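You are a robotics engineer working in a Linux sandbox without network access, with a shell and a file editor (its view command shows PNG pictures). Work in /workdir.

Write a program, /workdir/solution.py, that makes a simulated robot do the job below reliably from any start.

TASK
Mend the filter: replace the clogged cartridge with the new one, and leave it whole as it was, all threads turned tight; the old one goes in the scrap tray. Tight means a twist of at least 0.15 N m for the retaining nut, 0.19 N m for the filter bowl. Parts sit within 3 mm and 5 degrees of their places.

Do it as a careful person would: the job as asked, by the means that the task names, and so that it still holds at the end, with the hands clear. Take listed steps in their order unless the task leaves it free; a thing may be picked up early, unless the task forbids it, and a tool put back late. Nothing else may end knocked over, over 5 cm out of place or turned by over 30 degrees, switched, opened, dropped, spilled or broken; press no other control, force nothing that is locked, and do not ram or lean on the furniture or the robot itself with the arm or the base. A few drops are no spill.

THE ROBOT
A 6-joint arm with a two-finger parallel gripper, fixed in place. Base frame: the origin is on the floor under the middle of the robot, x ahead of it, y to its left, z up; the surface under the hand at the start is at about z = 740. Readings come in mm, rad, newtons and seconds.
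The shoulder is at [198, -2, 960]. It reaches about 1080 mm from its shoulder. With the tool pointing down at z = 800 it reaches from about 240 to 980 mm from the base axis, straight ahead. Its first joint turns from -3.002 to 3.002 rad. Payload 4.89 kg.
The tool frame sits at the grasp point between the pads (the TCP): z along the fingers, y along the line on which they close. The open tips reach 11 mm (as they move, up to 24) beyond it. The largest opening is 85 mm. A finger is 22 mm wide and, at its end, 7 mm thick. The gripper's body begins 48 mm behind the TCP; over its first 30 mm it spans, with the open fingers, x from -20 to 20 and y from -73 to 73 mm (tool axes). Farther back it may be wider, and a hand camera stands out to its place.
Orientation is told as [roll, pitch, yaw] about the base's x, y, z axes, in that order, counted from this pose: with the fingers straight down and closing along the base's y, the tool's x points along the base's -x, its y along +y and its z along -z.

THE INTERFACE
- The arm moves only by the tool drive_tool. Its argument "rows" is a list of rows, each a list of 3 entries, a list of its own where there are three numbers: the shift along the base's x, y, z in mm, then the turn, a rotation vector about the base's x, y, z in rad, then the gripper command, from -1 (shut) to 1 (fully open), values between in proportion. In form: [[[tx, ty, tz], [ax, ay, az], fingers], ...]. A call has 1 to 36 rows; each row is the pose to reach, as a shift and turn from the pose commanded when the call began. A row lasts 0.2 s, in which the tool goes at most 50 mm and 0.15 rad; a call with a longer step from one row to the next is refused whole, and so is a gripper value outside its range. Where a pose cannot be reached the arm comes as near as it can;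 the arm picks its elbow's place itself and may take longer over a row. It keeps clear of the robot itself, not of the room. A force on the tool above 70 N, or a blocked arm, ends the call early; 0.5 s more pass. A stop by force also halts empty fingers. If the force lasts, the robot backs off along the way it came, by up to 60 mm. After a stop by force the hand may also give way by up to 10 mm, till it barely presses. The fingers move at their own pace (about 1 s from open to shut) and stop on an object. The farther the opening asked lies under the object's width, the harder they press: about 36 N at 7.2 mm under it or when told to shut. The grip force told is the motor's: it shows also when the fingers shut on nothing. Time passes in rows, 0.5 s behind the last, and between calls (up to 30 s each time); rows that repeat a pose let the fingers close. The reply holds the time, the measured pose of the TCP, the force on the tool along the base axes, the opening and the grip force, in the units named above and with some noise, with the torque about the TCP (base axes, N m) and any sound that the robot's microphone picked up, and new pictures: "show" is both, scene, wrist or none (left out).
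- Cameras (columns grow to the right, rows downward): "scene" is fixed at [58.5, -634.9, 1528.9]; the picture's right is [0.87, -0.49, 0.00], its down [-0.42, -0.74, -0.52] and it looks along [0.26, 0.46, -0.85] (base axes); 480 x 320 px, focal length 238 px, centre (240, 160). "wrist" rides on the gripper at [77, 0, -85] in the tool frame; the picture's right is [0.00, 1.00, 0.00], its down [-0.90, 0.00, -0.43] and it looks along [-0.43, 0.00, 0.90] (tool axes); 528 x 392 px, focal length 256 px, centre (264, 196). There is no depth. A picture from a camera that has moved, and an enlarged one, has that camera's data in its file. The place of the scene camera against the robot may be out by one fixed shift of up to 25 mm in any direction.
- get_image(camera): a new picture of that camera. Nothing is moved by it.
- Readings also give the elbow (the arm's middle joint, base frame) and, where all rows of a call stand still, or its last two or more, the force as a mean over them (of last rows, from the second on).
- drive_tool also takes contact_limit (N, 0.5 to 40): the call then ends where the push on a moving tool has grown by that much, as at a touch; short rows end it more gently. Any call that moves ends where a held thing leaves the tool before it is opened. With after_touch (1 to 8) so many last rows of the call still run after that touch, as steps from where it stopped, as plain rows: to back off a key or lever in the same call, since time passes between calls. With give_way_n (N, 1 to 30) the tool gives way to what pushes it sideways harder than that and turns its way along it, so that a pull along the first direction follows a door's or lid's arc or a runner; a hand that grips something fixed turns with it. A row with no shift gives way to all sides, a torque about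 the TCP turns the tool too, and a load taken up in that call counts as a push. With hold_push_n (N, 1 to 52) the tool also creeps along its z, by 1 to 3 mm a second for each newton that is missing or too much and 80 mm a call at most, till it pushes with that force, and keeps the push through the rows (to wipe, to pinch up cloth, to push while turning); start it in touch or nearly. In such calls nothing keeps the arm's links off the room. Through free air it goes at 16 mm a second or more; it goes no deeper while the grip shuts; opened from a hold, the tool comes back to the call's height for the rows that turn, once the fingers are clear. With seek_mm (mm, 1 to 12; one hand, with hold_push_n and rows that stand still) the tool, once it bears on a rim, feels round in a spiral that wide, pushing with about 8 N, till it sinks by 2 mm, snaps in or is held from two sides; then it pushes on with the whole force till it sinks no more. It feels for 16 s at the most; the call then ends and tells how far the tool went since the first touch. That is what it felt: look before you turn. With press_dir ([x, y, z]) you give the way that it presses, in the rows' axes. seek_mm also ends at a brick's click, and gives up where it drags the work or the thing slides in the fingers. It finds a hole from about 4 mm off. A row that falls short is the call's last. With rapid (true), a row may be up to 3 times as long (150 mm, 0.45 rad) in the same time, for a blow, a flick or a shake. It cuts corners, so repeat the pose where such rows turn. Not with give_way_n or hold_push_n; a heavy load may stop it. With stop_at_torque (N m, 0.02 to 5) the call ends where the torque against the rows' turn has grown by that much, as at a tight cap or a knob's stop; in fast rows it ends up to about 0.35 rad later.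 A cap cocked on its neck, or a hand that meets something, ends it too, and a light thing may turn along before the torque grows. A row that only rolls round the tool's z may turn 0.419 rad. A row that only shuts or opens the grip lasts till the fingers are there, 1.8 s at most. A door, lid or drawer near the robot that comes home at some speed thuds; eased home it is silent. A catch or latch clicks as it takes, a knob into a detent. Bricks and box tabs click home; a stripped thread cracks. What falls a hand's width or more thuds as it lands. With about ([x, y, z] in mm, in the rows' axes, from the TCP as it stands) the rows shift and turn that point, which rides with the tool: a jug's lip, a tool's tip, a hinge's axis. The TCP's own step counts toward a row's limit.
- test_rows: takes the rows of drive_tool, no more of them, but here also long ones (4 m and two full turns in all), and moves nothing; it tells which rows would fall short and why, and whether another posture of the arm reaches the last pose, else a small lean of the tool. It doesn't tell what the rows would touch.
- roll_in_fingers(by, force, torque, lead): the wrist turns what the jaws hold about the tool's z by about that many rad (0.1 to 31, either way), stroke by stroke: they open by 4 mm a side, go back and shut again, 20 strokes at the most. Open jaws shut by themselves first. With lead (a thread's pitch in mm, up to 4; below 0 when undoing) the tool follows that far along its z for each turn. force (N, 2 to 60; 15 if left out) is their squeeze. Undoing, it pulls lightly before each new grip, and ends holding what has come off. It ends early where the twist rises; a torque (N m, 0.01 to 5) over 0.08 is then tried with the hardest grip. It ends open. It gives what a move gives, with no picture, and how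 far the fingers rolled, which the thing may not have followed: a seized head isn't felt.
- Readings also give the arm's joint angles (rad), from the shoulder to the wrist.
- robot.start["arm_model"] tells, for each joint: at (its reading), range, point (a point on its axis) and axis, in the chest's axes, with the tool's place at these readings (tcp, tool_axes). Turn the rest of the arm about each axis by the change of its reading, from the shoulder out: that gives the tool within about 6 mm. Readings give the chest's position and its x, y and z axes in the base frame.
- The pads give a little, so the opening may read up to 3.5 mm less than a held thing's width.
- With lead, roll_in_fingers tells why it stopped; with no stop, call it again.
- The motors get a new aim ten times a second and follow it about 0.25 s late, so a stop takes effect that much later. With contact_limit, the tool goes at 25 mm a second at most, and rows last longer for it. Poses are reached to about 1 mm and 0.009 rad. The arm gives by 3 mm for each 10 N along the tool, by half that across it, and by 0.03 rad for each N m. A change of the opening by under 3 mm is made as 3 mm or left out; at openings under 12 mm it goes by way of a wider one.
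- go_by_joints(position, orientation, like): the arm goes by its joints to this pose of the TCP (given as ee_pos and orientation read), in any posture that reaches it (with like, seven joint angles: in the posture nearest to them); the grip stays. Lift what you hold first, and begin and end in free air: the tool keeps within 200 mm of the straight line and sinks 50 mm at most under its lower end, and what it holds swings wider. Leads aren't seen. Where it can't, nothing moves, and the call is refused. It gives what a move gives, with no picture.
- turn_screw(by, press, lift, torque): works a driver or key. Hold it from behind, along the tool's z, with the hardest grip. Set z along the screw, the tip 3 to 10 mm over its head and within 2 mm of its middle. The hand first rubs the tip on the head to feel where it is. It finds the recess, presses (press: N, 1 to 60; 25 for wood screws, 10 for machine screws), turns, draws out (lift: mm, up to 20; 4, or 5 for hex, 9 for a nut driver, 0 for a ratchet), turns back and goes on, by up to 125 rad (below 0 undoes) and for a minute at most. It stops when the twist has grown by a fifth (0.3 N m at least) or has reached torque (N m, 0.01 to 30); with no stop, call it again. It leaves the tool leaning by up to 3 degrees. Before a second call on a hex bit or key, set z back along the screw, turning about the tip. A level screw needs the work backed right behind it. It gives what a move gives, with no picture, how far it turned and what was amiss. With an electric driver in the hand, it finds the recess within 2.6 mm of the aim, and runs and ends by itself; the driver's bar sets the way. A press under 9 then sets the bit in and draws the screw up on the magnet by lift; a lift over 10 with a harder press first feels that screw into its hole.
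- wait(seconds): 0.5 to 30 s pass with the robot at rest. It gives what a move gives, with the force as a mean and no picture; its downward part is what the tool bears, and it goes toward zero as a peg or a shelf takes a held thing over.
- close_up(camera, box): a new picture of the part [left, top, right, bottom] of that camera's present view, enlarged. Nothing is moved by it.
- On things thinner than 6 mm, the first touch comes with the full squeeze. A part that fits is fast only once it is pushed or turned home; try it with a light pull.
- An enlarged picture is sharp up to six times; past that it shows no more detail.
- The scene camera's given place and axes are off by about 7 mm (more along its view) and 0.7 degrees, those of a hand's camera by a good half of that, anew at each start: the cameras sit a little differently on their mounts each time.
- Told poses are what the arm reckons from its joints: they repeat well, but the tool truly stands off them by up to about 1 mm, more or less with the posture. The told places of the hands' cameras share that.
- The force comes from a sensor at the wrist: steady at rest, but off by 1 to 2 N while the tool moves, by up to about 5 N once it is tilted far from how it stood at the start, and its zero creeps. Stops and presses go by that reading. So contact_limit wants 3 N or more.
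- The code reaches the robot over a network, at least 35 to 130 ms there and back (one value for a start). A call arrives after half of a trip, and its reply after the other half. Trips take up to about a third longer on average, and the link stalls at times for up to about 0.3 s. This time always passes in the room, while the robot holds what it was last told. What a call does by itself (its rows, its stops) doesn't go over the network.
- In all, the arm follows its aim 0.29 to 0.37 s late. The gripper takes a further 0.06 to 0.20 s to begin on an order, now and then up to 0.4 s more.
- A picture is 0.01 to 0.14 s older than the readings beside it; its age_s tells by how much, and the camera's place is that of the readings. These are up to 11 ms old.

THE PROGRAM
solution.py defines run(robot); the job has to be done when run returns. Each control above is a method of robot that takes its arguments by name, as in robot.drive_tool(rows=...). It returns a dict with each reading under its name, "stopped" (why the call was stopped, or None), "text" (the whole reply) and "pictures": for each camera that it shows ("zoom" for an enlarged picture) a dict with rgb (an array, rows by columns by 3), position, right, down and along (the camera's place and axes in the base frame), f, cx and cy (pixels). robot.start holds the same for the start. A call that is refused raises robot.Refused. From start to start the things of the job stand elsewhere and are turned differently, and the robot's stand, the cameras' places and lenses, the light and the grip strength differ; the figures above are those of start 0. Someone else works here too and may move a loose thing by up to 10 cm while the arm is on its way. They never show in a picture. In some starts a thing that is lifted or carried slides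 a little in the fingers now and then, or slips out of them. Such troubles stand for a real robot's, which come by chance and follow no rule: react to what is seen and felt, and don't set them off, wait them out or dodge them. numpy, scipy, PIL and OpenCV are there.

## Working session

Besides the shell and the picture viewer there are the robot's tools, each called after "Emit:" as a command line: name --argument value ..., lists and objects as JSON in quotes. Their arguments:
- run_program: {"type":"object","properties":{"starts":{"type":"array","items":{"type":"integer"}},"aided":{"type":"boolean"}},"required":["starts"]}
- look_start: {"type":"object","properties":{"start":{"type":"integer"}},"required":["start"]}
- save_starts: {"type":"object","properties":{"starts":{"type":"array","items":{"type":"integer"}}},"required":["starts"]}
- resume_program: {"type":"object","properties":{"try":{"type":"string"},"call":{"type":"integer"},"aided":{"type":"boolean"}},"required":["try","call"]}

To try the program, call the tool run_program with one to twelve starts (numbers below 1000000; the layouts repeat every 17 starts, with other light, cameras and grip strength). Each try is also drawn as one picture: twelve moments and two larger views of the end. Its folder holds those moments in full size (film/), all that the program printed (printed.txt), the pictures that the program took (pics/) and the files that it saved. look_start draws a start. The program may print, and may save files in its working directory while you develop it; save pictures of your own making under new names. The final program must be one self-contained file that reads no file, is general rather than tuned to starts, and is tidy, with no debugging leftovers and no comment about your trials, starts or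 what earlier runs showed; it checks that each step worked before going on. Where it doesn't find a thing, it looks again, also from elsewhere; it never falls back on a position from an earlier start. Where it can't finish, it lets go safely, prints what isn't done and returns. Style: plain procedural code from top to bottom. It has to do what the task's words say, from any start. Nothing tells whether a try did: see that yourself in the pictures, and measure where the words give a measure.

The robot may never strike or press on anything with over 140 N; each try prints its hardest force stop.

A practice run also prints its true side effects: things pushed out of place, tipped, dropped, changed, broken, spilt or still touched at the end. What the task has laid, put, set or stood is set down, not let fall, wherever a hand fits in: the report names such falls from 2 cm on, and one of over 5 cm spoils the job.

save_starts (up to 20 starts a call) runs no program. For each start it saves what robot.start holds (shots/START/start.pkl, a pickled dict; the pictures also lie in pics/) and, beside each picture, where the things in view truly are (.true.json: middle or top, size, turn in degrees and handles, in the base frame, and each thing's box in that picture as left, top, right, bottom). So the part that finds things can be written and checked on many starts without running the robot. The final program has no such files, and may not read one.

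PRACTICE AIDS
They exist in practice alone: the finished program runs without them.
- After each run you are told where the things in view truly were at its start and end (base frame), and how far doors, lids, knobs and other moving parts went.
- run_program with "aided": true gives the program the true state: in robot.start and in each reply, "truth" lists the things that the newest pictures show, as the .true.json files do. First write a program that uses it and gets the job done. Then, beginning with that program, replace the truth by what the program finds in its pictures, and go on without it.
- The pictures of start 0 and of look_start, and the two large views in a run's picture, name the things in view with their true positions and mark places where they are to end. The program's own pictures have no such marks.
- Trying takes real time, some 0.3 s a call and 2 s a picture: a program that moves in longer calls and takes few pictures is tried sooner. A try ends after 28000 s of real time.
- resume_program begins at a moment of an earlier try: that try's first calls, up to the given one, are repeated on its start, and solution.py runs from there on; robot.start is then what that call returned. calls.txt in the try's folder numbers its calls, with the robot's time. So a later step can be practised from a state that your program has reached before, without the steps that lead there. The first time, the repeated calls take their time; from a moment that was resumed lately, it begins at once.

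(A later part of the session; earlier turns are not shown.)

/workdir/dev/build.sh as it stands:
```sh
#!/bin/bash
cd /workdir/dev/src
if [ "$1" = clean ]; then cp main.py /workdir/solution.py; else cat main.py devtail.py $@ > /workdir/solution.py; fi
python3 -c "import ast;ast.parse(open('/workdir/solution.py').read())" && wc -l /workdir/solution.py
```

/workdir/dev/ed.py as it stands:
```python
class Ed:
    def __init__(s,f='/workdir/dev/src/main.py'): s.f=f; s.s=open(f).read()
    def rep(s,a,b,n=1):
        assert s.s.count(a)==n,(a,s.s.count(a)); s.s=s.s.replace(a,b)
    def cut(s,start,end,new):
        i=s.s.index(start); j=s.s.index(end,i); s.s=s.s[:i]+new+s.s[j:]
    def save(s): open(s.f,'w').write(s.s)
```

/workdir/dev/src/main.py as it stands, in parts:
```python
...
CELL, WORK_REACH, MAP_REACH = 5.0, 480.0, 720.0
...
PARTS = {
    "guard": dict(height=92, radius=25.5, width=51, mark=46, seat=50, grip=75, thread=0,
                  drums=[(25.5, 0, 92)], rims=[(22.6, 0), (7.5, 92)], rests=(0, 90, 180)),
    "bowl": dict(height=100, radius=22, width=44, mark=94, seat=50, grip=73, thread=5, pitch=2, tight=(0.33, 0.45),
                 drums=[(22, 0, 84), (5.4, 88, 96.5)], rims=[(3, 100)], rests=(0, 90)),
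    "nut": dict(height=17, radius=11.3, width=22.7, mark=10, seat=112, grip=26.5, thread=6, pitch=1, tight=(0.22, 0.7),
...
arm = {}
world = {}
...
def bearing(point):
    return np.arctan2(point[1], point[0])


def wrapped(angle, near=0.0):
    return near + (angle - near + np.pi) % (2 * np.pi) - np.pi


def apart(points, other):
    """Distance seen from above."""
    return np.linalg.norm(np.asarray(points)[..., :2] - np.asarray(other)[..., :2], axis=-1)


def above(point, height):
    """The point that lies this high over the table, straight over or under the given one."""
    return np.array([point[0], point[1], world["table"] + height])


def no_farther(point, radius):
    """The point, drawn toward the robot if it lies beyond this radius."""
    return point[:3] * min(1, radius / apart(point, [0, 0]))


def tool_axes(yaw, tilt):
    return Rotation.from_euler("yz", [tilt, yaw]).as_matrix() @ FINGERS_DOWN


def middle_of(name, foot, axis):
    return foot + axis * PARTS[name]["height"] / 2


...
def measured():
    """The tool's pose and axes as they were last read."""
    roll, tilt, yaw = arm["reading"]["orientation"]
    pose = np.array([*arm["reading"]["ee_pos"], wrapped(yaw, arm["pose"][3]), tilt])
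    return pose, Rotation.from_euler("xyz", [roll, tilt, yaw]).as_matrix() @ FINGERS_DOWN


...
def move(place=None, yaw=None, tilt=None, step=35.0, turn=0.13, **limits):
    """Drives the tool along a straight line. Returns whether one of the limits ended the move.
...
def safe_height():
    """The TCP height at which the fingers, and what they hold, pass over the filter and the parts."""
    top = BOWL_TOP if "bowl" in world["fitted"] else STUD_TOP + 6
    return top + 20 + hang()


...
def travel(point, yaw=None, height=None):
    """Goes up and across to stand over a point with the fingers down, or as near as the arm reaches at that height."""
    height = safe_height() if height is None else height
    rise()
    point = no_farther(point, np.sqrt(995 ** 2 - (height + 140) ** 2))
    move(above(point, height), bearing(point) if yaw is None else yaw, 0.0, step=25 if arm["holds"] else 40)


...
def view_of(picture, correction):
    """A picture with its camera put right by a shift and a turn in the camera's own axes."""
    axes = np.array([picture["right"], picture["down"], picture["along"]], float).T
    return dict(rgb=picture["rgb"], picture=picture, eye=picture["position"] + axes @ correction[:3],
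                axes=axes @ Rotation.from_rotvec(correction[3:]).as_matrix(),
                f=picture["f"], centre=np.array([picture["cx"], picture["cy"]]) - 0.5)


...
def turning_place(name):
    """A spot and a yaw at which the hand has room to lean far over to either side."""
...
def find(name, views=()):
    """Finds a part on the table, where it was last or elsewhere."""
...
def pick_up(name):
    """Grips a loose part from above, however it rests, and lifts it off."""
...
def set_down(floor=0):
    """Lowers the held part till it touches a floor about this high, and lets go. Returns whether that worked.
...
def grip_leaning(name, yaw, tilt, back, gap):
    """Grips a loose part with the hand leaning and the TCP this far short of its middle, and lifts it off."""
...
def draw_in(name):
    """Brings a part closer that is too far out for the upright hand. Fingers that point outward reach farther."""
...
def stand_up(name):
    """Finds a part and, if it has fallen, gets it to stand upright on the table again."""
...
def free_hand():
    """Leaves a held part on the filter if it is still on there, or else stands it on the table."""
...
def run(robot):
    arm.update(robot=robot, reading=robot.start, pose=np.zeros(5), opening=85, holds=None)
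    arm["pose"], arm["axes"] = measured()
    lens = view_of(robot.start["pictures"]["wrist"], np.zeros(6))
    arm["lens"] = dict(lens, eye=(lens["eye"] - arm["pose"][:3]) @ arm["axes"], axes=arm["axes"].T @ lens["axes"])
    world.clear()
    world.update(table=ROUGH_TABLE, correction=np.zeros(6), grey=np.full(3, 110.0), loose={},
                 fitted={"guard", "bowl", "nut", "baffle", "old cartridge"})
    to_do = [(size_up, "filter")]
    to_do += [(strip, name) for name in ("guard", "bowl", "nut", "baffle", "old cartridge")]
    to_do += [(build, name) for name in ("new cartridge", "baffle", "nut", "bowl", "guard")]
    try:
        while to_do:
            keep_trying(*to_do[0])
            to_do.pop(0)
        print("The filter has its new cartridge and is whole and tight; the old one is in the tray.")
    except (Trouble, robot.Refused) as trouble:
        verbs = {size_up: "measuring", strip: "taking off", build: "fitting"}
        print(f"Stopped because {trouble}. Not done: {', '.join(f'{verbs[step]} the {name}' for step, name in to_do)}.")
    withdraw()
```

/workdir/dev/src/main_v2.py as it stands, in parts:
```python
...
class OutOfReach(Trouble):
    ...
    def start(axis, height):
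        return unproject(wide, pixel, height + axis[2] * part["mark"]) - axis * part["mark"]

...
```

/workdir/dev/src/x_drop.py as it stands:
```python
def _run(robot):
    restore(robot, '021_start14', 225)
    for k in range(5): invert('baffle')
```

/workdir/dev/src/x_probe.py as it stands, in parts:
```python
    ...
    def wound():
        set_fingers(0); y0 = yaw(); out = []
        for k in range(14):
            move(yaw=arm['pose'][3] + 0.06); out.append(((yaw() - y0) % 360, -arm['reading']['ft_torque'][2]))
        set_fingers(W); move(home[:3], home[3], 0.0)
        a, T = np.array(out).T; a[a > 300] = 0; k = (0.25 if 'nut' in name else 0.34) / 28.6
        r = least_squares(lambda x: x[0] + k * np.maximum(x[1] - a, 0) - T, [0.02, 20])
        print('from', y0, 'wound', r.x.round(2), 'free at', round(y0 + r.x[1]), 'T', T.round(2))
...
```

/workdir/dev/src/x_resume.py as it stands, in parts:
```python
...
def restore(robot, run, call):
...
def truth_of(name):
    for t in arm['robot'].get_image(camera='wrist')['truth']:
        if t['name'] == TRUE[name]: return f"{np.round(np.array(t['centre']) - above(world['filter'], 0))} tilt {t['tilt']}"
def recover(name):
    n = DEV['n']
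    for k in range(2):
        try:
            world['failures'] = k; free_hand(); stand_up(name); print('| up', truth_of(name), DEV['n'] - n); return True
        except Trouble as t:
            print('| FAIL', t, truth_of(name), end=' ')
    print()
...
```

Emit:
run_program --starts '[400,401,402,403,404,405,406,407,408,409,410,411]' --aided false

```text
start 400: the program ran to its end; ended at 1214 s after 481 calls; force stops 0; side effects: none; picture: runs/052_start400/film.png
truly, at the start (base frame, mm): cartridge middle [602.0, 162.0, 757.0], turned -29.0 degrees; filter bowl middle [600.0, 470.0, 840.0], turned -90.0 degrees; bowl guard middle [600.0, 470.0, 836.0], turned -90.0 degrees; scrap tray top [522.0, 332.0, 744.0], turned -35.0 degrees
truly, at the end (base frame, mm): retaining nut middle [600.0, 470.0, 860.0], turned 149.0 degrees; filter bowl middle [600.0, 470.0, 840.0], turned -140.0 degrees; bowl guard middle [600.0, 470.0, 836.0], turned -91.0 degrees; clogged cartridge middle [522.0, 333.0, 761.0], turned -96.0 degrees; scrap tray top [522.0, 332.0, 744.0], turned -35.0 degrees; leaflet middle [791.0, 564.0, 873.0], turned -88.0 degrees; scrap tray middle [522.0, 332.0, 752.0], turned -35.0 degrees
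Trying again: the guard slipped out of the fingers.
The filter has its new cartridge and is whole and tight; the old one is in the tray.

start 401: the program ran to its end; ended at 1186 s after 482 calls; force stops 0; side effects: none; picture: runs/052_start401/film.png
truly, at the start (base frame, mm): cartridge middle [569.0, 335.0, 757.0], turned 138.0 degrees; filter bowl middle [600.0, 470.0, 840.0], turned -90.0 degrees; bowl guard middle [600.0, 470.0, 836.0], turned -90.0 degrees; scrap tray top [722.0, 150.0, 744.0], turned -99.0 degrees
truly, at the end (base frame, mm): cartridge middle [600.0, 470.0, 824.0], turned 145.0 degrees; retaining nut middle [600.0, 470.0, 860.0], turned 151.0 degrees; filter bowl middle [600.0, 470.0, 840.0], turned -135.0 degrees; bowl guard middle [600.0, 470.0, 836.0], turned -90.0 degrees; clogged cartridge middle [722.0, 151.0, 761.0], turned -126.0 degrees; scrap tray top [722.0, 150.0, 744.0], turned -99.0 degrees; leaflet middle [787.0, 580.0, 873.0], turned -100.0 degrees
The filter has its new cartridge and is whole and tight; the old one is in the tray.

start 402: the program ran to its end; ended at 1216 s after 479 calls; force stops 0; side effects: none; picture: runs/052_start402/film.png
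truly, at the start (base frame, mm): cartridge middle [398.0, -544.0, 757.0], turned -18.0 degrees; filter bowl middle [470.0, -650.0, 840.0], turned 180.0 degrees; bowl guard middle [470.0, -650.0, 836.0], turned -180.0 degrees; scrap tray top [174.0, -715.0, 744.0], turned 154.0 degrees
truly, at the end (base frame, mm): cartridge middle [470.0, -650.0, 824.0], turned -67.0 degrees; retaining nut middle [470.0, -650.0, 860.0], turned 62.0 degrees; filter bowl middle [470.0, -650.0, 840.0], turned 130.0 degrees; bowl guard middle [470.0, -650.0, 836.0], turned -180.0 degrees; clogged cartridge middle [175.0, -715.0, 761.0], turned 146.0 degrees; scrap tray top [174.0, -715.0, 744.0], turned 154.0 degrees; leaflet middle [508.0, -901.0, 873.0], turned 166.0 degrees; scrap tray middle [174.0, -715.0, 752.0], turned 154.0 degrees
The filter has its new cartridge and is whole and tight; the old one is in the tray.

start 403: the program ran to its end; ended at 1216 s after 492 calls; force stops 0; side effects: none; picture: runs/052_start403/film.png
truly, at the start (base frame, mm): cartridge middle [513.0, 273.0, 757.0], turned 53.0 degrees; bowl guard middle [600.0, 470.0, 836.0], turned -90.0 degrees; scrap tray top [641.0, 176.0, 744.0], turned -94.0 degrees; scrap tray middle [641.0, 176.0, 752.0], turned -94.0 degrees
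truly, at the end (base frame, mm): cartridge middle [600.0, 470.0, 824.0], turned 62.0 degrees; retaining nut middle [600.0, 470.0, 860.0], turned 155.0 degrees; filter bowl middle [600.0, 470.0, 840.0], turned -138.0 degrees; bowl guard middle [600.0, 470.0, 836.0], turned -89.0 degrees; clogged cartridge middle [641.0, 177.0, 761.0], turned -113.0 degrees; scrap tray top [641.0, 176.0, 744.0], turned -94.0 degrees; leaflet middle [819.0, 355.0, 873.0], turned -91.0 degrees; scrap tray middle [641.0, 176.0, 752.0], turned -94.0 degrees
Trying again: the new cartridge is no longer where it was.
The filter has its new cartridge and is whole and tight; the old one is in the tray.

start 404: the program ran to its end; ended at 624 s after 280 calls; force stops 0; side effects: none; picture: runs/052_start404/film.png
truly, at the start (base frame, mm): cartridge middle [697.0, 608.0, 757.0], turned -81.0 degrees; filter bowl middle [600.0, 570.0, 840.0], turned -90.0 degrees; bowl guard middle [600.0, 570.0, 836.0], turned -90.0 degrees; scrap tray top [563.0, 330.0, 744.0], turned -5.0 degrees; scrap tray middle [563.0, 330.0, 752.0], turned -5.0 degrees
truly, at the end (base frame, mm): cartridge middle [697.0, 608.0, 757.0], turned -81.0 degrees; baffle middle [399.0, 411.0, 745.0], turned -88.0 degrees; filter bowl middle [460.0, 592.0, 790.0], turned 47.0 degrees; bowl guard middle [500.0, 470.0, 786.0], turned -90.0 degrees; clogged cartridge middle [563.0, 330.0, 761.0], turned -81.0 degrees; scrap tray top [563.0, 330.0, 744.0], turned -5.0 degrees; leaflet middle [871.0, 546.0, 873.0], turned -99.0 degrees; scrap tray middle [563.0, 330.0, 752.0], turned -5.0 degrees
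Trying again: there is no room for the arm at the new cartridge.
Trying again: there is no room for the arm at the new cartridge.
Trying again: there is no room for the arm at the new cartridge.
Trying again: there is no room for the arm at the new cartridge.
Trying again: there is no room for the arm at the new cartridge.
Trying again: there is no room for the arm at the new cartridge.
Trying again: there is no room for the arm at the new cartridge.
Trying again: there is no room for the arm at the new cartridge.
Stopped because there is no room for the arm at the new cartridge. Not done: fitting the new cartridge, fitting the baffle, fitting the nut, fitting the bowl, fitting the guard.

start 405: the program ran to its end; ended at 1179 s after 481 calls; force stops 0; side effects: none; picture: runs/052_start405/film.png
truly, at the start (base frame, mm): cartridge middle [348.0, -585.0, 757.0], turned 100.0 degrees; bowl guard middle [520.0, -700.0, 836.0], turned 180.0 degrees; scrap tray top [276.0, -750.0, 744.0], turned -155.0 degrees
truly, at the end (base frame, mm): cartridge middle [520.0, -700.0, 824.0], turned 83.0 degrees; retaining nut middle [520.0, -700.0, 860.0], turned 65.0 degrees; filter bowl middle [520.0, -700.0, 840.0], turned 131.0 degrees; bowl guard middle [520.0, -700.0, 836.0], turned -179.0 degrees; clogged cartridge middle [276.0, -751.0, 761.0], turned 163.0 degrees; scrap tray top [276.0, -750.0, 744.0], turned -155.0 degrees; leaflet middle [527.0, -970.0, 873.0], turned 179.0 degrees; scrap tray middle [276.0, -750.0, 752.0], turned -155.0 degrees
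The filter has its new cartridge and is whole and tight; the old one is in the tray.

start 406: the program ran to its end; ended at 1228 s after 494 calls; force stops 0; side effects: none; picture: runs/052_start406/film.png
truly, at the start (base frame, mm): cartridge middle [190.0, -738.0, 757.0], turned -51.0 degrees; bowl guard middle [420.0, -650.0, 836.0], turned 180.0 degrees; scrap tray top [238.0, -574.0, 744.0], turned 111.0 degrees
truly, at the end (base frame, mm): cartridge middle [420.0, -650.0, 824.0], turned -30.0 degrees; retaining nut middle [420.0, -650.0, 860.0], turned 66.0 degrees; filter bowl middle [420.0, -650.0, 840.0], turned 132.0 degrees; bowl guard middle [420.0, -650.0, 836.0], turned -179.0 degrees; clogged cartridge middle [239.0, -573.0, 761.0], turned -133.0 degrees; leaflet middle [523.0, -879.0, 873.0], turned 167.0 degrees; scrap tray middle [238.0, -574.0, 752.0], turned 111.0 degrees
Trying again: the new cartridge is no longer where it was.
The filter has its new cartridge and is whole and tight; the old one is in the tray.

start 407: the program ran to its end; ended at 1249 s after 499 calls; force stops 0; side effects: none; picture: runs/052_start407/film.png
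truly, at the start (base frame, mm): bowl guard middle [520.0, -750.0, 836.0], turned 180.0 degrees; scrap tray top [265.0, -663.0, 744.0], turned -123.0 degrees
truly, at the end (base frame, mm): cartridge middle [520.0, -750.0, 824.0], turned -134.0 degrees; retaining nut middle [520.0, -750.0, 860.0], turned 68.0 degrees; filter bowl middle [520.0, -750.0, 840.0], turned 130.0 degrees; bowl guard middle [520.0, -750.0, 836.0], turned 180.0 degrees; scrap tray top [265.0, -663.0, 744.0], turned -123.0 degrees; leaflet middle [535.0, -1033.0, 873.0], turned 177.0 degrees; scrap tray middle [265.0, -663.0, 752.0], turned -123.0 degrees
Trying again: the guard has shifted in the fingers.
The filter has its new cartridge and is whole and tight; the old one is in the tray.

start 408: the program ran to its end; ended at 1205 s after 480 calls; force stops 0; side effects: none; picture: runs/052_start408/film.png
truly, at the start (base frame, mm): cartridge middle [485.0, -663.0, 757.0], turned 47.0 degrees; bowl guard middle [620.0, -650.0, 836.0], turned 180.0 degrees; clogged cartridge middle [620.0, -650.0, 824.0], turned 180.0 degrees; scrap tray top [333.0, -592.0, 744.0], turned 154.0 degrees
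truly, at the end (base frame, mm): cartridge middle [620.0, -650.0, 824.0], turned 55.0 degrees; retaining nut middle [620.0, -650.0, 860.0], turned 66.0 degrees; filter bowl middle [620.0, -650.0, 840.0], turned 128.0 degrees; bowl guard middle [620.0, -650.0, 836.0], turned -180.0 degrees; leaflet middle [571.0, -900.0, 873.0], turned -172.0 degrees
The filter has its new cartridge and is whole and tight; the old one is in the tray.

start 409: the program ran to its end; ended at 1251 s after 511 calls; force stops 0; side effects: none; picture: runs/052_start409/film.png
truly, at the start (base frame, mm): cartridge middle [257.0, -619.0, 757.0], turned 70.0 degrees; filter bowl middle [470.0, -700.0, 840.0], turned 180.0 degrees; bowl guard middle [470.0, -700.0, 836.0], turned 180.0 degrees; scrap tray top [264.0, -734.0, 744.0], turned -178.0 degrees; scrap tray middle [264.0, -734.0, 752.0], turned -178.0 degrees
truly, at the end (base frame, mm): cartridge middle [470.0, -700.0, 824.0], turned 81.0 degrees; retaining nut middle [470.0, -700.0, 860.0], turned 125.0 degrees; filter bowl middle [470.0, -700.0, 840.0], turned 132.0 degrees; bowl guard middle [470.0, -700.0, 836.0], turned 179.0 degrees; clogged cartridge middle [265.0, -735.0, 761.0], turned 166.0 degrees; scrap tray top [264.0, -734.0, 744.0], turned -178.0 degrees; scrap tray middle [264.0, -734.0, 752.0], turned -178.0 degrees; leaflet middle [402.0, -1014.0, 873.0], turned -180.0 degrees
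Trying again: the nut is no longer where it was.
The filter has its new cartridge and is whole and tight; the old one is in the tray.

start 410: the program ran to its end; ended at 1205 s after 480 calls; force stops 0; side effects: none; picture: runs/052_start410/film.png
truly, at the start (base frame, mm): cartridge middle [389.0, -553.0, 757.0], turned 143.0 degrees; filter bowl middle [470.0, -700.0, 840.0], turned 180.0 degrees; bowl guard middle [470.0, -700.0, 836.0], turned 180.0 degrees; scrap tray top [223.0, -675.0, 744.0], turned -147.0 degrees
truly, at the end (base frame, mm): cartridge middle [470.0, -700.0, 824.0], turned -128.0 degrees; retaining nut middle [470.0, -700.0, 860.0], turned 57.0 degrees; filter bowl middle [470.0, -700.0, 840.0], turned 131.0 degrees; bowl guard middle [470.0, -700.0, 836.0], turned 179.0 degrees; clogged cartridge middle [223.0, -677.0, 761.0], turned 164.0 degrees; scrap tray top [223.0, -675.0, 744.0], turned -147.0 degrees; leaflet middle [399.0, -995.0, 873.0], turned 178.0 degrees; scrap tray middle [223.0, -675.0, 752.0], turned -147.0 degrees
The filter has its new cartridge and is whole and tight; the old one is in the tray.

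start 411: the program ran to its end; ended at 1199 s after 481 calls; force stops 0; side effects: none; picture: runs/052_start411/film.png
truly, at the start (base frame, mm): cartridge middle [438.0, -584.0, 757.0], turned 170.0 degrees; bowl guard middle [620.0, -650.0, 836.0], turned 180.0 degrees; clogged cartridge middle [620.0, -650.0, 824.0], turned 180.0 degrees; scrap tray top [405.0, -698.0, 744.0], turned 162.0 degrees
truly, at the end (base frame, mm): retaining nut middle [620.0, -650.0, 860.0], turned 64.0 degrees; filter bowl middle [620.0, -650.0, 840.0], turned 132.0 degrees; bowl guard middle [620.0, -650.0, 836.0], turned 179.0 degrees; clogged cartridge middle [406.0, -700.0, 761.0], turned 144.0 degrees; scrap tray top [405.0, -698.0, 744.0], turned 162.0 degrees; leaflet middle [626.0, -892.0, 873.0], turned 177.0 degrees; scrap tray middle [405.0, -698.0, 752.0], turned 162.0 degrees
The filter has its new cartridge and is whole and tight; the old one is in the tray.
```

```bash
cd /workdir/dev; cat > e4.py <<'E'
from ed import Ed
e=Ed()
e.rep('''CELL, WORK_REACH, MAP_REACH = 5.0, 480.0, 720.0
UPRIGHT_REACH, LEANING_REACH = 920.0, 1100.0
''','''CELL, WORK_REACH, MAP_REACH, ARM_REACH = 5.0, 480.0, 720.0, 1100.0
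''')
e.rep("LEANING_REACH","ARM_REACH")
e.cut('def no_farther(','def tool_axes(','')
e.rep('''def rise():
''','''def within_reach(point, height):
    """The point at this height, drawn toward the arm's first joint if the upright hand does not get that far."""
    reach = np.sqrt(928 ** 2 - (height + 50) ** 2)
    return above(arm["pivot"] + (point[:2] - arm["pivot"]) * min(1, reach / apart(point, arm["pivot"])), height)


def rise():
''')
e.rep('''move(above(no_farther(arm["pose"], UPRIGHT_REACH), height), tilt=0.0)''','''move(within_reach(arm["pose"], height), tilt=0.0)''')
e.rep('''move(above(arm["pose"], safe_height()), step=15 if arm["holds"] else 35)''','''move(within_reach(arm["pose"], safe_height()), step=15 if arm["holds"] else 35)''')
e.rep('''    point = no_farther(point, np.sqrt(995 ** 2 - (height + 140) ** 2))
    move(above(point, height), bearing''','''    move(within_reach(point, height), bearing''')
e.rep("travel(no_farther(place, UPRIGHT_REACH), yaw)","travel(place, yaw)")
e.cut('def draw_in(name):','''    move(above(arm["pose"][:3] - 30''','''def draw_in(name):
    """Brings a part closer if it is too far out for the upright hand. Fingers that point outward reach farther."""
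    foot, axis = world["loose"][name]
    middle = middle_of(name, foot, axis)
    outward, excess = bearing(middle), apart(middle, within_reach(middle, safe_height()))
    if excess < 2:
        return
    grips = 2 if PARTS[name]["height"] > 60 else 4
    swing = np.clip(wrapped(grips * (bearing(axis) - outward)) / grips, -0.7, 0.7) if abs(axis[2]) < 0.97 else 0
    lean = min(0.1 + excess / (200 * np.cos(swing)), 0.55)
    spot, yaw = turning_place(name)
    grip_leaning(name, outward + swing, -lean, 18 * lean, 30)
''')
e.rep('''    set_down()
    free_hand()


def get_at''','''    set_down()
    free_hand()
    find(name)


def get_at''')
e.rep('''    if apart(middle_of(name, *world["loose"][name]), [0, 0]) > UPRIGHT_REACH:
        draw_in(name)
        find(name)
''','''    draw_in(name)
''')
e.rep('''    arm["pose"], arm["axes"] = measured()
    lens = view_of(robot.start''','''    arm["pose"], arm["axes"] = measured()
    arm["pivot"] = np.add(robot.start["chest position"], robot.start["arm_model"]["point"][0])[:2]
    lens = view_of(robot.start''')
e.save()
E
python3 e4.py; sed -i 's/opening=85, holds=None)/opening=85, holds=None, pivot=np.array([60., 0]))/' src/x_resume.py src/x_206.py; grep -n "def draw_in" -A34 src/main.py; grep -n "> build new" -B3 ../runs/050_start319/log.txt | head -8 | cut -c1-120; sed -n 248,256p ../runs/050_start319/calls.txt
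```

```text
978:def draw_in(name):
979-    """Brings a part closer if it is too far out for the upright hand. Fingers that point outward reach farther."""
980-    foot, axis = world["loose"][name]
981-    middle = middle_of(name, foot, axis)
982-    outward, excess = bearing(middle), apart(middle, within_reach(middle, safe_height()))
983-    if excess < 2:
984-        return
985-    grips = 2 if PARTS[name]["height"] > 60 else 4
986-    swing = np.clip(wrapped(grips * (bearing(axis) - outward)) / grips, -0.7, 0.7) if abs(axis[2]) < 0.97 else 0
987-    lean = min(0.1 + excess / (200 * np.cos(swing)), 0.55)
988-    spot, yaw = turning_place(name)
989-    grip_leaning(name, outward + swing, -lean, 18 * lean, 30)
990-    move(above(arm["pose"][:3] - 30 * heading(outward), safe_height()), step=15)
991-    move(above(spot, safe_height()), yaw, step=25)
992-    set_down()
993-    free_hand()
994-    find(name)
995-
996-
997-def get_at(name):
998-    """Finds a part, brings it closer if it is far out, and moves the guard or the bowl away if the hand has no room."""
999-    find(name)
1000-    draw_in(name)
1001-    for other in ("guard", "bowl"):
1002-        point = middle_of(name, *world["loose"][name])
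1003-        close = other != name and other in world["loose"] and apart(middle_of(other, *world["loose"][other]), point) < 115
1004-        if close and best_grip(name)[0] < 4:
1005-            find(other)
1006-            pick_up(other)
1007-            park(other, [point])
1008-            find(name)
1009-
1010-
1011-def turn_over(name, yaw):
1012-    """Grips a part with the hand leaning one way and sets it down with the hand leaning the other way.
521-           < see_tray  True
522-         < in_tray  True
523-     > free_hand 
524:     > build new cartridge
--
558- 263   drive n5 t647.9 p[678.5, 592.3, 874.6] o[-0.002, -0.548, 0.717] F[-0.5, -1.8, -0.9] Tz0.09 w0.0 g21.8   
559- 264   drive n7 t650.0 p[678.4, 591.5, 874.0] o[0.002, 0.0, 0.716] F[0.2, 0.1, 0.7] Tz0.01 w0.0 g22.0   
560- 265   drive n4 t651.5 p[678.7, 591.6, 914.3] o[0.002, -0.002, 0.716] F[0.3, -0.1, -0.1] Tz-0.01 w0.0 g21.9   
248 616.1 s get_image
249 618.9 s drive_tool
250 619.0 s get_image
251 619.1 s close_up
252 622.7 s test_rows
253 622.8 s test_rows
254 624.1 s drive_tool
255 626.2 s drive_tool
256 631.8 s drive_tool
```

```bash
cd /workdir/dev; cat > src/x_go.py <<'E'
def far(name, at, lean):
    try:
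        stand_up(name); spot, yaw = turning_place(name); pick_up(name); travel(spot, yaw); set_down(); find(name)
        grip_leaning(name, yaw, -lean, 18 * lean, 30)
        at = np.array([*at, 0.])
        move(above(arm['pose'], safe_height()), step=15)
        move(above(at * 0.8, safe_height()), bearing(at))
        move(above(at, safe_height())); set_down()
    except Trouble as t:
        print('skip', name, t); free_hand(); return
    travel(world['filter'], height=250)
    print('far', name, at, '->', truth_of(name), end=' ')
    recover(name)
def _run(robot):
    restore(robot, '050_start319', 251)
    print(list(world['loose']), world['fitted'])
    far('new cartridge', (720, 640), 0.2)
    far('new cartridge', (745, 680), 0.4)
    far('baffle', (660, 770), 0.45)
E
./build.sh x_resume.py x_drop.py x_go.py
```

```text
1431 /workdir/solution.py
```

Emit:
resume_program --try "050_start319" --call 251 --aided true

```text
start 319: the program ran to its end; ended at 1046 s after 196 calls; force stops 0; side effects: none; picture: runs/053_start319/film.png
truly, at the start (base frame, mm): cartridge middle [696.0, 608.0, 757.0], turned -81.0 degrees; filter bowl middle [600.0, 570.0, 840.0], turned -90.0 degrees; bowl guard middle [600.0, 570.0, 836.0], turned -90.0 degrees; clogged cartridge middle [600.0, 570.0, 824.0], turned -90.0 degrees; scrap tray top [563.0, 330.0, 744.0], turned -5.0 degrees; scrap tray middle [563.0, 330.0, 752.0], turned -5.0 degrees
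truly, at the end (base frame, mm): cartridge middle [302.0, 594.0, 757.0], turned -43.0 degrees; baffle middle [339.0, 364.0, 745.0], turned 157.0 degrees; retaining nut middle [380.0, 510.0, 748.0], turned -151.0 degrees; filter bowl middle [460.0, 590.0, 790.0], turned 51.0 degrees; bowl guard middle [500.0, 470.0, 786.0], turned -90.0 degrees; clogged cartridge middle [563.0, 331.0, 761.0], turned -81.0 degrees; scrap tray top [563.0, 330.0, 744.0], turned -5.0 degrees; scrap tray middle [563.0, 330.0, 752.0], turned -5.0 degrees
['new cartridge', 'guard', 'bowl', 'nut', 'baffle', 'old cartridge'] set()
far new cartridge [720. 640.   0.] -> [124.  73.  17.] tilt 0 | up [-299.   19.   17.] tilt 0 25
far new cartridge [745. 680.   0.] -> [151. 115.  17.] tilt 0 | up [-297.   24.   17.] tilt 0 25
far baffle [660. 770.   0.] -> [ 68. 208.   5.] tilt 0 | up [-260. -206.    5.] tilt 0 24
calls 196 cpu 22
```

```bash
cd /workdir/dev; cp src/main.py src/main_v7.py; ./build.sh clean; awk 'length>135' ../solution.py | wc -l; grep -n "no_farther\|UPRIGHT_REACH\|LEANING" ../solution.py
```

```text
1286 /workdir/solution.py
0
```

Emit:
run_program --starts '[500,501,502,503,504,505,506,507,508,509,510,511]' --aided false

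```text
start 500: the program ran to its end; ended at 1311 s after 518 calls; force stops 0; side effects: none; picture: runs/054_start500/film.png
truly, at the start (base frame, mm): cartridge middle [414.0, -685.0, 757.0], turned 143.0 degrees; filter bowl middle [520.0, -650.0, 840.0], turned 180.0 degrees; bowl guard middle [520.0, -650.0, 836.0], turned 180.0 degrees; clogged cartridge middle [520.0, -650.0, 824.0], turned 180.0 degrees; scrap tray top [276.0, -503.0, 744.0], turned -175.0 degrees; scrap tray middle [276.0, -503.0, 752.0], turned -175.0 degrees
truly, at the end (base frame, mm): retaining nut middle [520.0, -650.0, 860.0], turned 62.0 degrees; filter bowl middle [520.0, -650.0, 840.0], turned 132.0 degrees; bowl guard middle [520.0, -650.0, 836.0], turned 179.0 degrees; clogged cartridge middle [277.0, -503.0, 761.0], turned 170.0 degrees; scrap tray top [276.0, -503.0, 744.0], turned -175.0 degrees; leaflet middle [585.0, -922.0, 873.0], turned 171.0 degrees; scrap tray middle [276.0, -503.0, 752.0], turned -175.0 degrees
Trying again: the guard has shifted in the fingers.
Trying again: the guard has shifted in the fingers.
The filter has its new cartridge and is whole and tight; the old one is in the tray.

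start 501: the program ran to its end; ended at 1308 s after 516 calls; force stops 0; side effects: none; picture: runs/054_start501/film.png
truly, at the start (base frame, mm): cartridge middle [380.0, -724.0, 757.0], turned -69.0 degrees; filter bowl middle [570.0, -650.0, 840.0], turned 180.0 degrees; bowl guard middle [570.0, -650.0, 836.0], turned 180.0 degrees; clogged cartridge middle [570.0, -650.0, 824.0], turned 180.0 degrees; scrap tray top [403.0, -577.0, 744.0], turned -63.0 degrees; scrap tray middle [403.0, -577.0, 752.0], turned -63.0 degrees
truly, at the end (base frame, mm): retaining nut middle [570.0, -650.0, 860.0], turned 66.0 degrees; filter bowl middle [570.0, -650.0, 840.0], turned 133.0 degrees; bowl guard middle [570.0, -650.0, 836.0], turned 180.0 degrees; clogged cartridge middle [400.0, -575.0, 761.0], turned -130.0 degrees; scrap tray top [401.0, -573.0, 744.0], turned -63.0 degrees; leaflet middle [514.0, -895.0, 873.0], turned -178.0 degrees; scrap tray middle [401.0, -573.0, 752.0], turned -63.0 degrees
Trying again: the baffle slipped out of the fingers.
The filter has its new cartridge and is whole and tight; the old one is in the tray.

start 502: the program ran to its end; ended at 1180 s after 478 calls; force stops 0; side effects: none; picture: runs/054_start502/film.png
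truly, at the start (base frame, mm): cartridge middle [602.0, 162.0, 757.0], turned -29.0 degrees; filter bowl middle [600.0, 470.0, 840.0], turned -90.0 degrees; bowl guard middle [600.0, 470.0, 836.0], turned -90.0 degrees; scrap tray top [522.0, 331.0, 744.0], turned -35.0 degrees; scrap tray middle [522.0, 331.0, 752.0], turned -35.0 degrees
truly, at the end (base frame, mm): cartridge middle [600.0, 470.0, 824.0], turned -7.0 degrees; retaining nut middle [600.0, 470.0, 860.0], turned 164.0 degrees; filter bowl middle [600.0, 470.0, 840.0], turned -136.0 degrees; bowl guard middle [600.0, 470.0, 836.0], turned -89.0 degrees; clogged cartridge middle [523.0, 332.0, 761.0], turned -96.0 degrees; scrap tray top [522.0, 331.0, 744.0], turned -35.0 degrees; leaflet middle [791.0, 564.0, 873.0], turned -88.0 degrees; scrap tray middle [522.0, 331.0, 752.0], turned -35.0 degrees
The filter has its new cartridge and is whole and tight; the old one is in the tray.

start 503: the program ran to its end; ended at 1187 s after 487 calls; force stops 0; side effects: none; picture: runs/054_start503/film.png
truly, at the start (base frame, mm): cartridge middle [569.0, 335.0, 757.0], turned 138.0 degrees; filter bowl middle [600.0, 470.0, 840.0], turned -90.0 degrees; bowl guard middle [600.0, 470.0, 836.0], turned -90.0 degrees; scrap tray top [722.0, 150.0, 744.0], turned -99.0 degrees
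truly, at the end (base frame, mm): cartridge middle [600.0, 470.0, 824.0], turned 145.0 degrees; retaining nut middle [600.0, 470.0, 860.0], turned -173.0 degrees; filter bowl middle [600.0, 470.0, 840.0], turned -135.0 degrees; bowl guard middle [600.0, 470.0, 836.0], turned -90.0 degrees; clogged cartridge middle [723.0, 150.0, 761.0], turned -116.0 degrees; scrap tray top [722.0, 150.0, 744.0], turned -99.0 degrees; leaflet middle [787.0, 580.0, 873.0], turned -100.0 degrees
Trying again: the nut is no longer where it was.
The filter has its new cartridge and is whole and tight; the old one is in the tray.

start 504: the program ran to its end; ended at 1198 s after 484 calls; force stops 0; side effects: none; picture: runs/054_start504/film.png
truly, at the start (base frame, mm): cartridge middle [398.0, -544.0, 757.0], turned -18.0 degrees; bowl guard middle [470.0, -650.0, 836.0], turned 180.0 degrees; scrap tray top [174.0, -715.0, 744.0], turned 154.0 degrees; scrap tray middle [174.0, -715.0, 752.0], turned 154.0 degrees
truly, at the end (base frame, mm): cartridge middle [470.0, -650.0, 824.0], turned -64.0 degrees; retaining nut middle [470.0, -650.0, 860.0], turned -150.0 degrees; filter bowl middle [470.0, -650.0, 840.0], turned 131.0 degrees; bowl guard middle [470.0, -650.0, 836.0], turned 180.0 degrees; clogged cartridge middle [174.0, -716.0, 761.0], turned 157.0 degrees; scrap tray top [174.0, -715.0, 744.0], turned 154.0 degrees; leaflet middle [508.0, -901.0, 873.0], turned 166.0 degrees; scrap tray middle [174.0, -715.0, 752.0], turned 154.0 degrees
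The filter has its new cartridge and is whole and tight; the old one is in the tray.

start 505: the program ran to its end; ended at 1256 s after 513 calls; force stops 0; side effects: none; picture: runs/054_start505/film.png
truly, at the start (base frame, mm): cartridge middle [513.0, 273.0, 757.0], turned 53.0 degrees; bowl guard middle [600.0, 470.0, 836.0], turned -90.0 degrees; scrap tray top [641.0, 176.0, 744.0], turned -94.0 degrees; scrap tray middle [641.0, 176.0, 752.0], turned -94.0 degrees
truly, at the end (base frame, mm): cartridge middle [600.0, 470.0, 824.0], turned 57.0 degrees; retaining nut middle [600.0, 470.0, 860.0], turned 157.0 degrees; filter bowl middle [600.0, 470.0, 840.0], turned -140.0 degrees; bowl guard middle [600.0, 470.0, 836.0], turned -91.0 degrees; clogged cartridge middle [641.0, 177.0, 761.0], turned -113.0 degrees; scrap tray top [641.0, 176.0, 744.0], turned -94.0 degrees; leaflet middle [819.0, 354.0, 873.0], turned -91.0 degrees; scrap tray middle [641.0, 176.0, 752.0], turned -94.0 degrees
Trying again: the new cartridge is no longer where it was.
Trying again: the guard has shifted in the fingers.
The filter has its new cartridge and is whole and tight; the old one is in the tray.

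start 506: the program ran to its end; ended at 1201 s after 479 calls; force stops 0; side effects: none; picture: runs/054_start506/film.png
truly, at the start (base frame, mm): cartridge middle [696.0, 608.0, 757.0], turned -81.0 degrees; bowl guard middle [600.0, 570.0, 836.0], turned -90.0 degrees; scrap tray top [563.0, 330.0, 744.0], turned -5.0 degrees; scrap tray middle [563.0, 330.0, 752.0], turned -5.0 degrees
truly, at the end (base frame, mm): retaining nut middle [600.0, 570.0, 860.0], turned 159.0 degrees; filter bowl middle [600.0, 570.0, 840.0], turned -138.0 degrees; bowl guard middle [600.0, 570.0, 836.0], turned -89.0 degrees; clogged cartridge middle [563.0, 331.0, 761.0], turned -80.0 degrees; scrap tray top [563.0, 330.0, 744.0], turned -5.0 degrees; leaflet middle [871.0, 547.0, 873.0], turned -99.0 degrees; scrap tray middle [563.0, 330.0, 752.0], turned -5.0 degrees
The filter has its new cartridge and is whole and tight; the old one is in the tray.

start 507: the program ran to its end; ended at 1205 s after 485 calls; force stops 0; side effects: none; picture: runs/054_start507/film.png
truly, at the start (base frame, mm): cartridge middle [348.0, -585.0, 757.0], turned 100.0 degrees; bowl guard middle [520.0, -700.0, 836.0], turned -180.0 degrees; scrap tray top [276.0, -750.0, 744.0], turned -155.0 degrees; scrap tray middle [276.0, -750.0, 752.0], turned -155.0 degrees
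truly, at the end (base frame, mm): cartridge middle [520.0, -700.0, 824.0], turned 83.0 degrees; retaining nut middle [520.0, -700.0, 860.0], turned 54.0 degrees; filter bowl middle [520.0, -700.0, 840.0], turned -67.0 degrees; bowl guard middle [520.0, -700.0, 836.0], turned -180.0 degrees; clogged cartridge middle [276.0, -750.0, 761.0], turned 164.0 degrees; scrap tray top [276.0, -750.0, 744.0], turned -155.0 degrees; leaflet middle [527.0, -970.0, 873.0], turned 179.0 degrees; scrap tray middle [276.0, -750.0, 752.0], turned -155.0 degrees
The filter has its new cartridge and is whole and tight; the old one is in the tray.

start 508: the program ran to its end; ended at 1196 s after 479 calls; force stops 0; side effects: none; picture: runs/054_start508/film.png
truly, at the start (base frame, mm): cartridge middle [190.0, -738.0, 757.0], turned -51.0 degrees; filter bowl middle [420.0, -650.0, 840.0], turned 180.0 degrees; bowl guard middle [420.0, -650.0, 836.0], turned 180.0 degrees; scrap tray top [238.0, -574.0, 744.0], turned 111.0 degrees
truly, at the end (base frame, mm): cartridge middle [420.0, -650.0, 824.0], turned -33.0 degrees; retaining nut middle [420.0, -650.0, 860.0], turned 56.0 degrees; filter bowl middle [420.0, -650.0, 840.0], turned 133.0 degrees; bowl guard middle [420.0, -650.0, 836.0], turned 179.0 degrees; clogged cartridge middle [238.0, -576.0, 761.0], turned -133.0 degrees; leaflet middle [523.0, -879.0, 873.0], turned 167.0 degrees; scrap tray middle [238.0, -574.0, 752.0], turned 111.0 degrees
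The filter has its new cartridge and is whole and tight; the old one is in the tray.

start 509: the program ran to its end; ended at 1212 s after 480 calls; force stops 0; side effects: none; picture: runs/054_start509/film.png
truly, at the start (base frame, mm): cartridge middle [342.0, -791.0, 757.0], turned -145.0 degrees; filter bowl middle [520.0, -750.0, 840.0], turned 180.0 degrees; bowl guard middle [520.0, -750.0, 836.0], turned 180.0 degrees; scrap tray top [265.0, -663.0, 744.0], turned -123.0 degrees
truly, at the end (base frame, mm): cartridge middle [520.0, -750.0, 824.0], turned -133.0 degrees; retaining nut middle [520.0, -750.0, 860.0], turned 71.0 degrees; filter bowl middle [520.0, -750.0, 840.0], turned 133.0 degrees; bowl guard middle [520.0, -750.0, 836.0], turned 180.0 degrees; clogged cartridge middle [266.0, -665.0, 761.0], turned 167.0 degrees; scrap tray top [265.0, -663.0, 744.0], turned -123.0 degrees; leaflet middle [535.0, -1033.0, 873.0], turned 177.0 degrees; scrap tray middle [265.0, -663.0, 752.0], turned -123.0 degrees
The filter has its new cartridge and is whole and tight; the old one is in the tray.

start 510: the program ran to its end; ended at 1169 s after 479 calls; force stops 0; side effects: none; picture: runs/054_start510/film.png
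truly, at the start (base frame, mm): cartridge middle [485.0, -663.0, 757.0], turned 47.0 degrees; bowl guard middle [620.0, -650.0, 836.0], turned -180.0 degrees; scrap tray top [333.0, -592.0, 744.0], turned 154.0 degrees; scrap tray middle [333.0, -592.0, 752.0], turned 154.0 degrees
truly, at the end (base frame, mm): cartridge middle [620.0, -650.0, 824.0], turned 57.0 degrees; retaining nut middle [620.0, -650.0, 860.0], turned 66.0 degrees; filter bowl middle [620.0, -650.0, 840.0], turned 128.0 degrees; bowl guard middle [620.0, -650.0, 836.0], turned -180.0 degrees; clogged cartridge middle [334.0, -594.0, 761.0], turned 142.0 degrees; scrap tray top [333.0, -592.0, 744.0], turned 154.0 degrees; leaflet middle [571.0, -900.0, 873.0], turned -172.0 degrees; scrap tray middle [333.0, -592.0, 752.0], turned 154.0 degrees
The filter has its new cartridge and is whole and tight; the old one is in the tray.

start 511: the program ran to its end; ended at 1233 s after 492 calls; force stops 0; side effects: none; picture: runs/054_start511/film.png
truly, at the start (base frame, mm): cartridge middle [257.0, -619.0, 757.0], turned 70.0 degrees; bowl guard middle [470.0, -700.0, 836.0], turned 180.0 degrees; scrap tray top [264.0, -734.0, 744.0], turned -178.0 degrees; solenoid valve middle [-450.0, -745.0, 770.0], turned -172.0 degrees
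truly, at the end (base frame, mm): cartridge middle [470.0, -700.0, 824.0], turned 80.0 degrees; retaining nut middle [470.0, -700.0, 860.0], turned 70.0 degrees; filter bowl middle [470.0, -700.0, 840.0], turned 132.0 degrees; bowl guard middle [470.0, -700.0, 836.0], turned -180.0 degrees; clogged cartridge middle [266.0, -734.0, 761.0], turned 166.0 degrees; scrap tray top [264.0, -734.0, 744.0], turned -178.0 degrees; scrap tray middle [264.0, -734.0, 752.0], turned -178.0 degrees; leaflet middle [402.0, -1014.0, 873.0], turned -180.0 degrees
Trying again: the new cartridge is no longer where it was.
The filter has its new cartridge and is whole and tight; the old one is in the tray.
```

```bash
cd /workdir; cat dev/src/x_probe.py; for s in 504 507 510; do echo "== $s"; grep "get_image\|close_up" runs/054_start$s/calls.txt | awk '$1>180{printf "%s:%s ",$1,substr($4,1,1)}'; echo; done
```

```text
def _run(robot):
    arm.update(robot=robot, reading=robot.start, pose=np.zeros(5), opening=50, holds=None)
    arm["pose"][3] = bearing(robot.start['ee_pos'])
    arm["pose"], arm["axes"] = measured()
    world.update(fitted=set())
    name = 'retaining nut' if abs(robot.start['grip_width']) < 45 else 'filter bowl'
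    def yaw():
        return [(t['yaw']) for t in robot.get_image(camera='wrist')['truth'] if t['name'] == name][0]
    home = arm['pose'].copy(); W = robot.start['grip_width']
    def show(tag):
        r = arm['reading']; print(tag, f"T{r['ft_torque'][2]:.2f} F{r['force']} w{r['grip_width']} g{r['grasp_force']} hand{np.degrees(measured()[0][3] - home[3]):.0f} nut{yaw():.0f}", [l for l in r['text'].split('\n') if 'heard' in l])
    def turn(by, rate=0.04, **kw):
        set_fingers(0); move(yaw=arm['pose'][3] + by, turn=rate, **kw); show(f'turn {by} {rate} {kw}')
        if kw and not DEV.get('said'): DEV['said'] = 1; print(arm['reading']['stopped'])
        set_fingers(W); move(home[:3], home[3], 0.0)
    def roll(**kw):
        arm['reading'] = robot.roll_in_fingers(**kw); arm['pose'], arm['axes'] = measured(); show(f'roll {kw}')
        print([l for l in arm['reading']['text'].split('\n') if not l.split(':')[0].strip() in arm['reading']][:6]); set_fingers(W); move(home[:3], home[3], 0.0)
    def back(to):
        turn(np.radians(to - yaw()))
    def wound():
        set_fingers(0); y0 = yaw(); out = []
        for k in range(14):
            move(yaw=arm['pose'][3] + 0.06); out.append(((yaw() - y0) % 360, -arm['reading']['ft_torque'][2]))
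        set_fingers(W); move(home[:3], home[3], 0.0)
        a, T = np.array(out).T; a[a > 300] = 0; k = (0.25 if 'nut' in name else 0.34) / 28.6
        r = least_squares(lambda x: x[0] + k * np.maximum(x[1] - a, 0) - T, [0.02, 20])
        print('from', y0, 'wound', r.x.round(2), 'free at', round(y0 + r.x[1]), 'T', T.round(2))
    exec(PLAN)
PLAN = """
wound(); turn(-1.0)
for k in range(4): turn(-1.8)
for k in range(3): turn(-1.8, 0.015)
"""
== 504
197:g 198:c 200:c 213:g 214:c 216:c 223:g 231:g 233:g 234:c 238:c 244:c 251:c 253:g 254:c 258:c 264:c 271:c 273:g 274:c 278:c 284:c 387:c 389:g 390:c 393:c 399:c 452:c 454:g 455:c 458:c 464:c 466:c 483:c 
== 507
197:g 198:c 200:c 213:g 214:c 216:c 223:g 231:g 233:g 234:c 238:c 244:c 251:c 253:g 254:c 258:c 264:c 271:c 273:g 274:c 278:c 284:c 388:c 390:g 391:c 394:c 400:c 453:c 455:g 456:c 459:c 465:c 467:c 484:c 
== 510
192:g 193:c 195:c 208:g 209:c 211:c 218:g 226:g 228:g 229:c 233:c 239:c 246:c 248:g 249:c 253:c 259:c 266:c 268:g 269:c 273:c 279:c 382:c 384:g 385:c 388:c 394:c 447:c 449:g 450:c 453:c 459:c 461:c 478:c 
```

View /workdir/runs/054_start504/film.png

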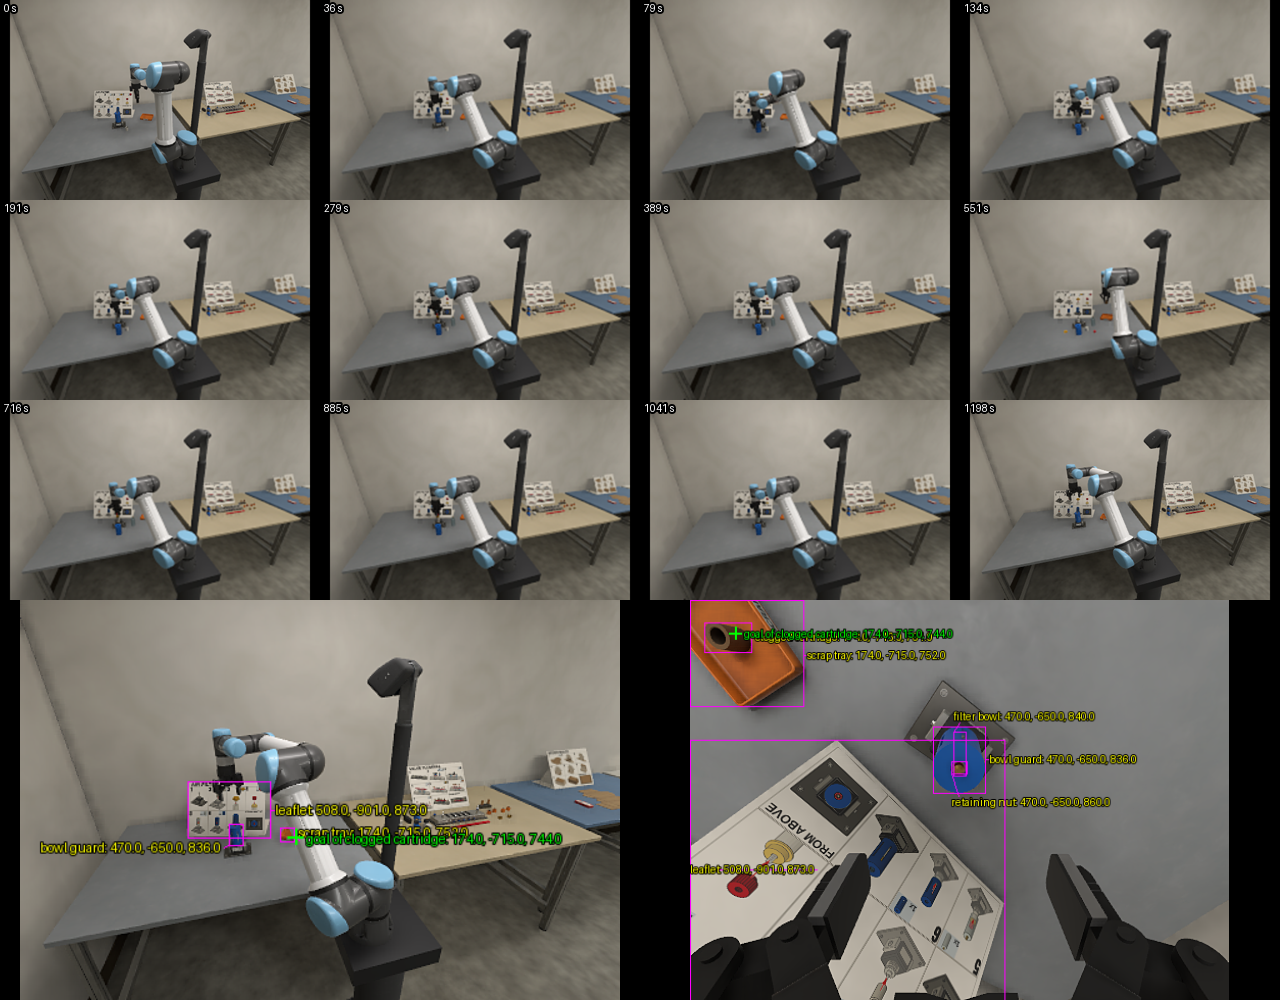

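```bash
cd /workdir/dev; cat src/x_wound.py; cat > src/x_go.py <<'E'
PLAN = "wound()"
E
sed -i 's/opening=50, holds=None)/opening=50, holds=None, pivot=np.array([60., 0]))/' src/x_probe.py; ./build.sh x_probe.py x_go.py
```

```text
_screw = screw_down
def screw_down(name, lift):
    _screw(name, lift)
    def yaw():
        return [t['yaw'] for t in arm['robot'].get_image(camera='wrist')['truth'] if t['name'] == TRUE[name]][0]
    y0 = yaw(); out = []
    move(yaw=bearing(world['filter']) - 1.5); set_fingers(0); g = arm['reading']['grasp_force']; zero = 0
    for k in range(40):
        move(yaw=arm['pose'][3] + 0.08); out.append(((yaw() - y0 + 20) % 360 - 20, -arm['reading']['ft_torque'][2]))
        if k > 8 and max(t for a, t in out[-6:]) < 0.06 and out[-1][0] - out[-6][0] > 18: break
    a, T = np.array(out).T; k = (0.25 if name == 'nut' else 0.34) / 28.6; use = a > 2
    r = least_squares(lambda x: (x[0] + k * np.maximum(x[1] - a, 0) - T)[use], [0.02, 25])
    print(name, 'grip', g, 'yaw', y0, 'wound', r.x.round(2), ' '.join(f'{x:.0f}:{t:.2f}' for x, t in out))
    set_fingers(PARTS[name]['width'] + 12)
    _screw(name, 0.2); print('  again', yaw())
1392 /workdir/solution.py
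```

Emit:
resume_program --try "054_start504" --call 385 --aided true

```text
start 504: the program ran to its end; ended at 998 s after 32 calls; force stops 0; side effects: none; picture: runs/055_start504/film.png
truly, at the start (base frame, mm): cartridge middle [398.0, -544.0, 757.0], turned -18.0 degrees; bowl guard middle [470.0, -650.0, 836.0], turned 180.0 degrees; scrap tray top [174.0, -715.0, 744.0], turned 154.0 degrees; scrap tray middle [174.0, -715.0, 752.0], turned 154.0 degrees
truly, at the end (base frame, mm): cartridge middle [470.0, -650.0, 824.0], turned -64.0 degrees; baffle middle [470.0, -650.0, 846.0], turned 179.0 degrees; retaining nut middle [470.0, -650.0, 860.0], turned -150.0 degrees; filter bowl middle [331.0, -611.0, 790.0], turned -57.0 degrees; bowl guard middle [471.0, -510.0, 786.0], turned -173.0 degrees; leaflet middle [508.0, -901.0, 873.0], turned 166.0 degrees; scrap tray middle [174.0, -715.0, 752.0], turned 154.0 degrees
from -57.0 wound [-0.24 20.  ] free at -37 T [-0.   -0.    0.01 -0.   -0.    0.01 -0.   -0.   -0.   -0.   -0.01 -0.   -0.   -0.01]
calls 32 cpu 0
```

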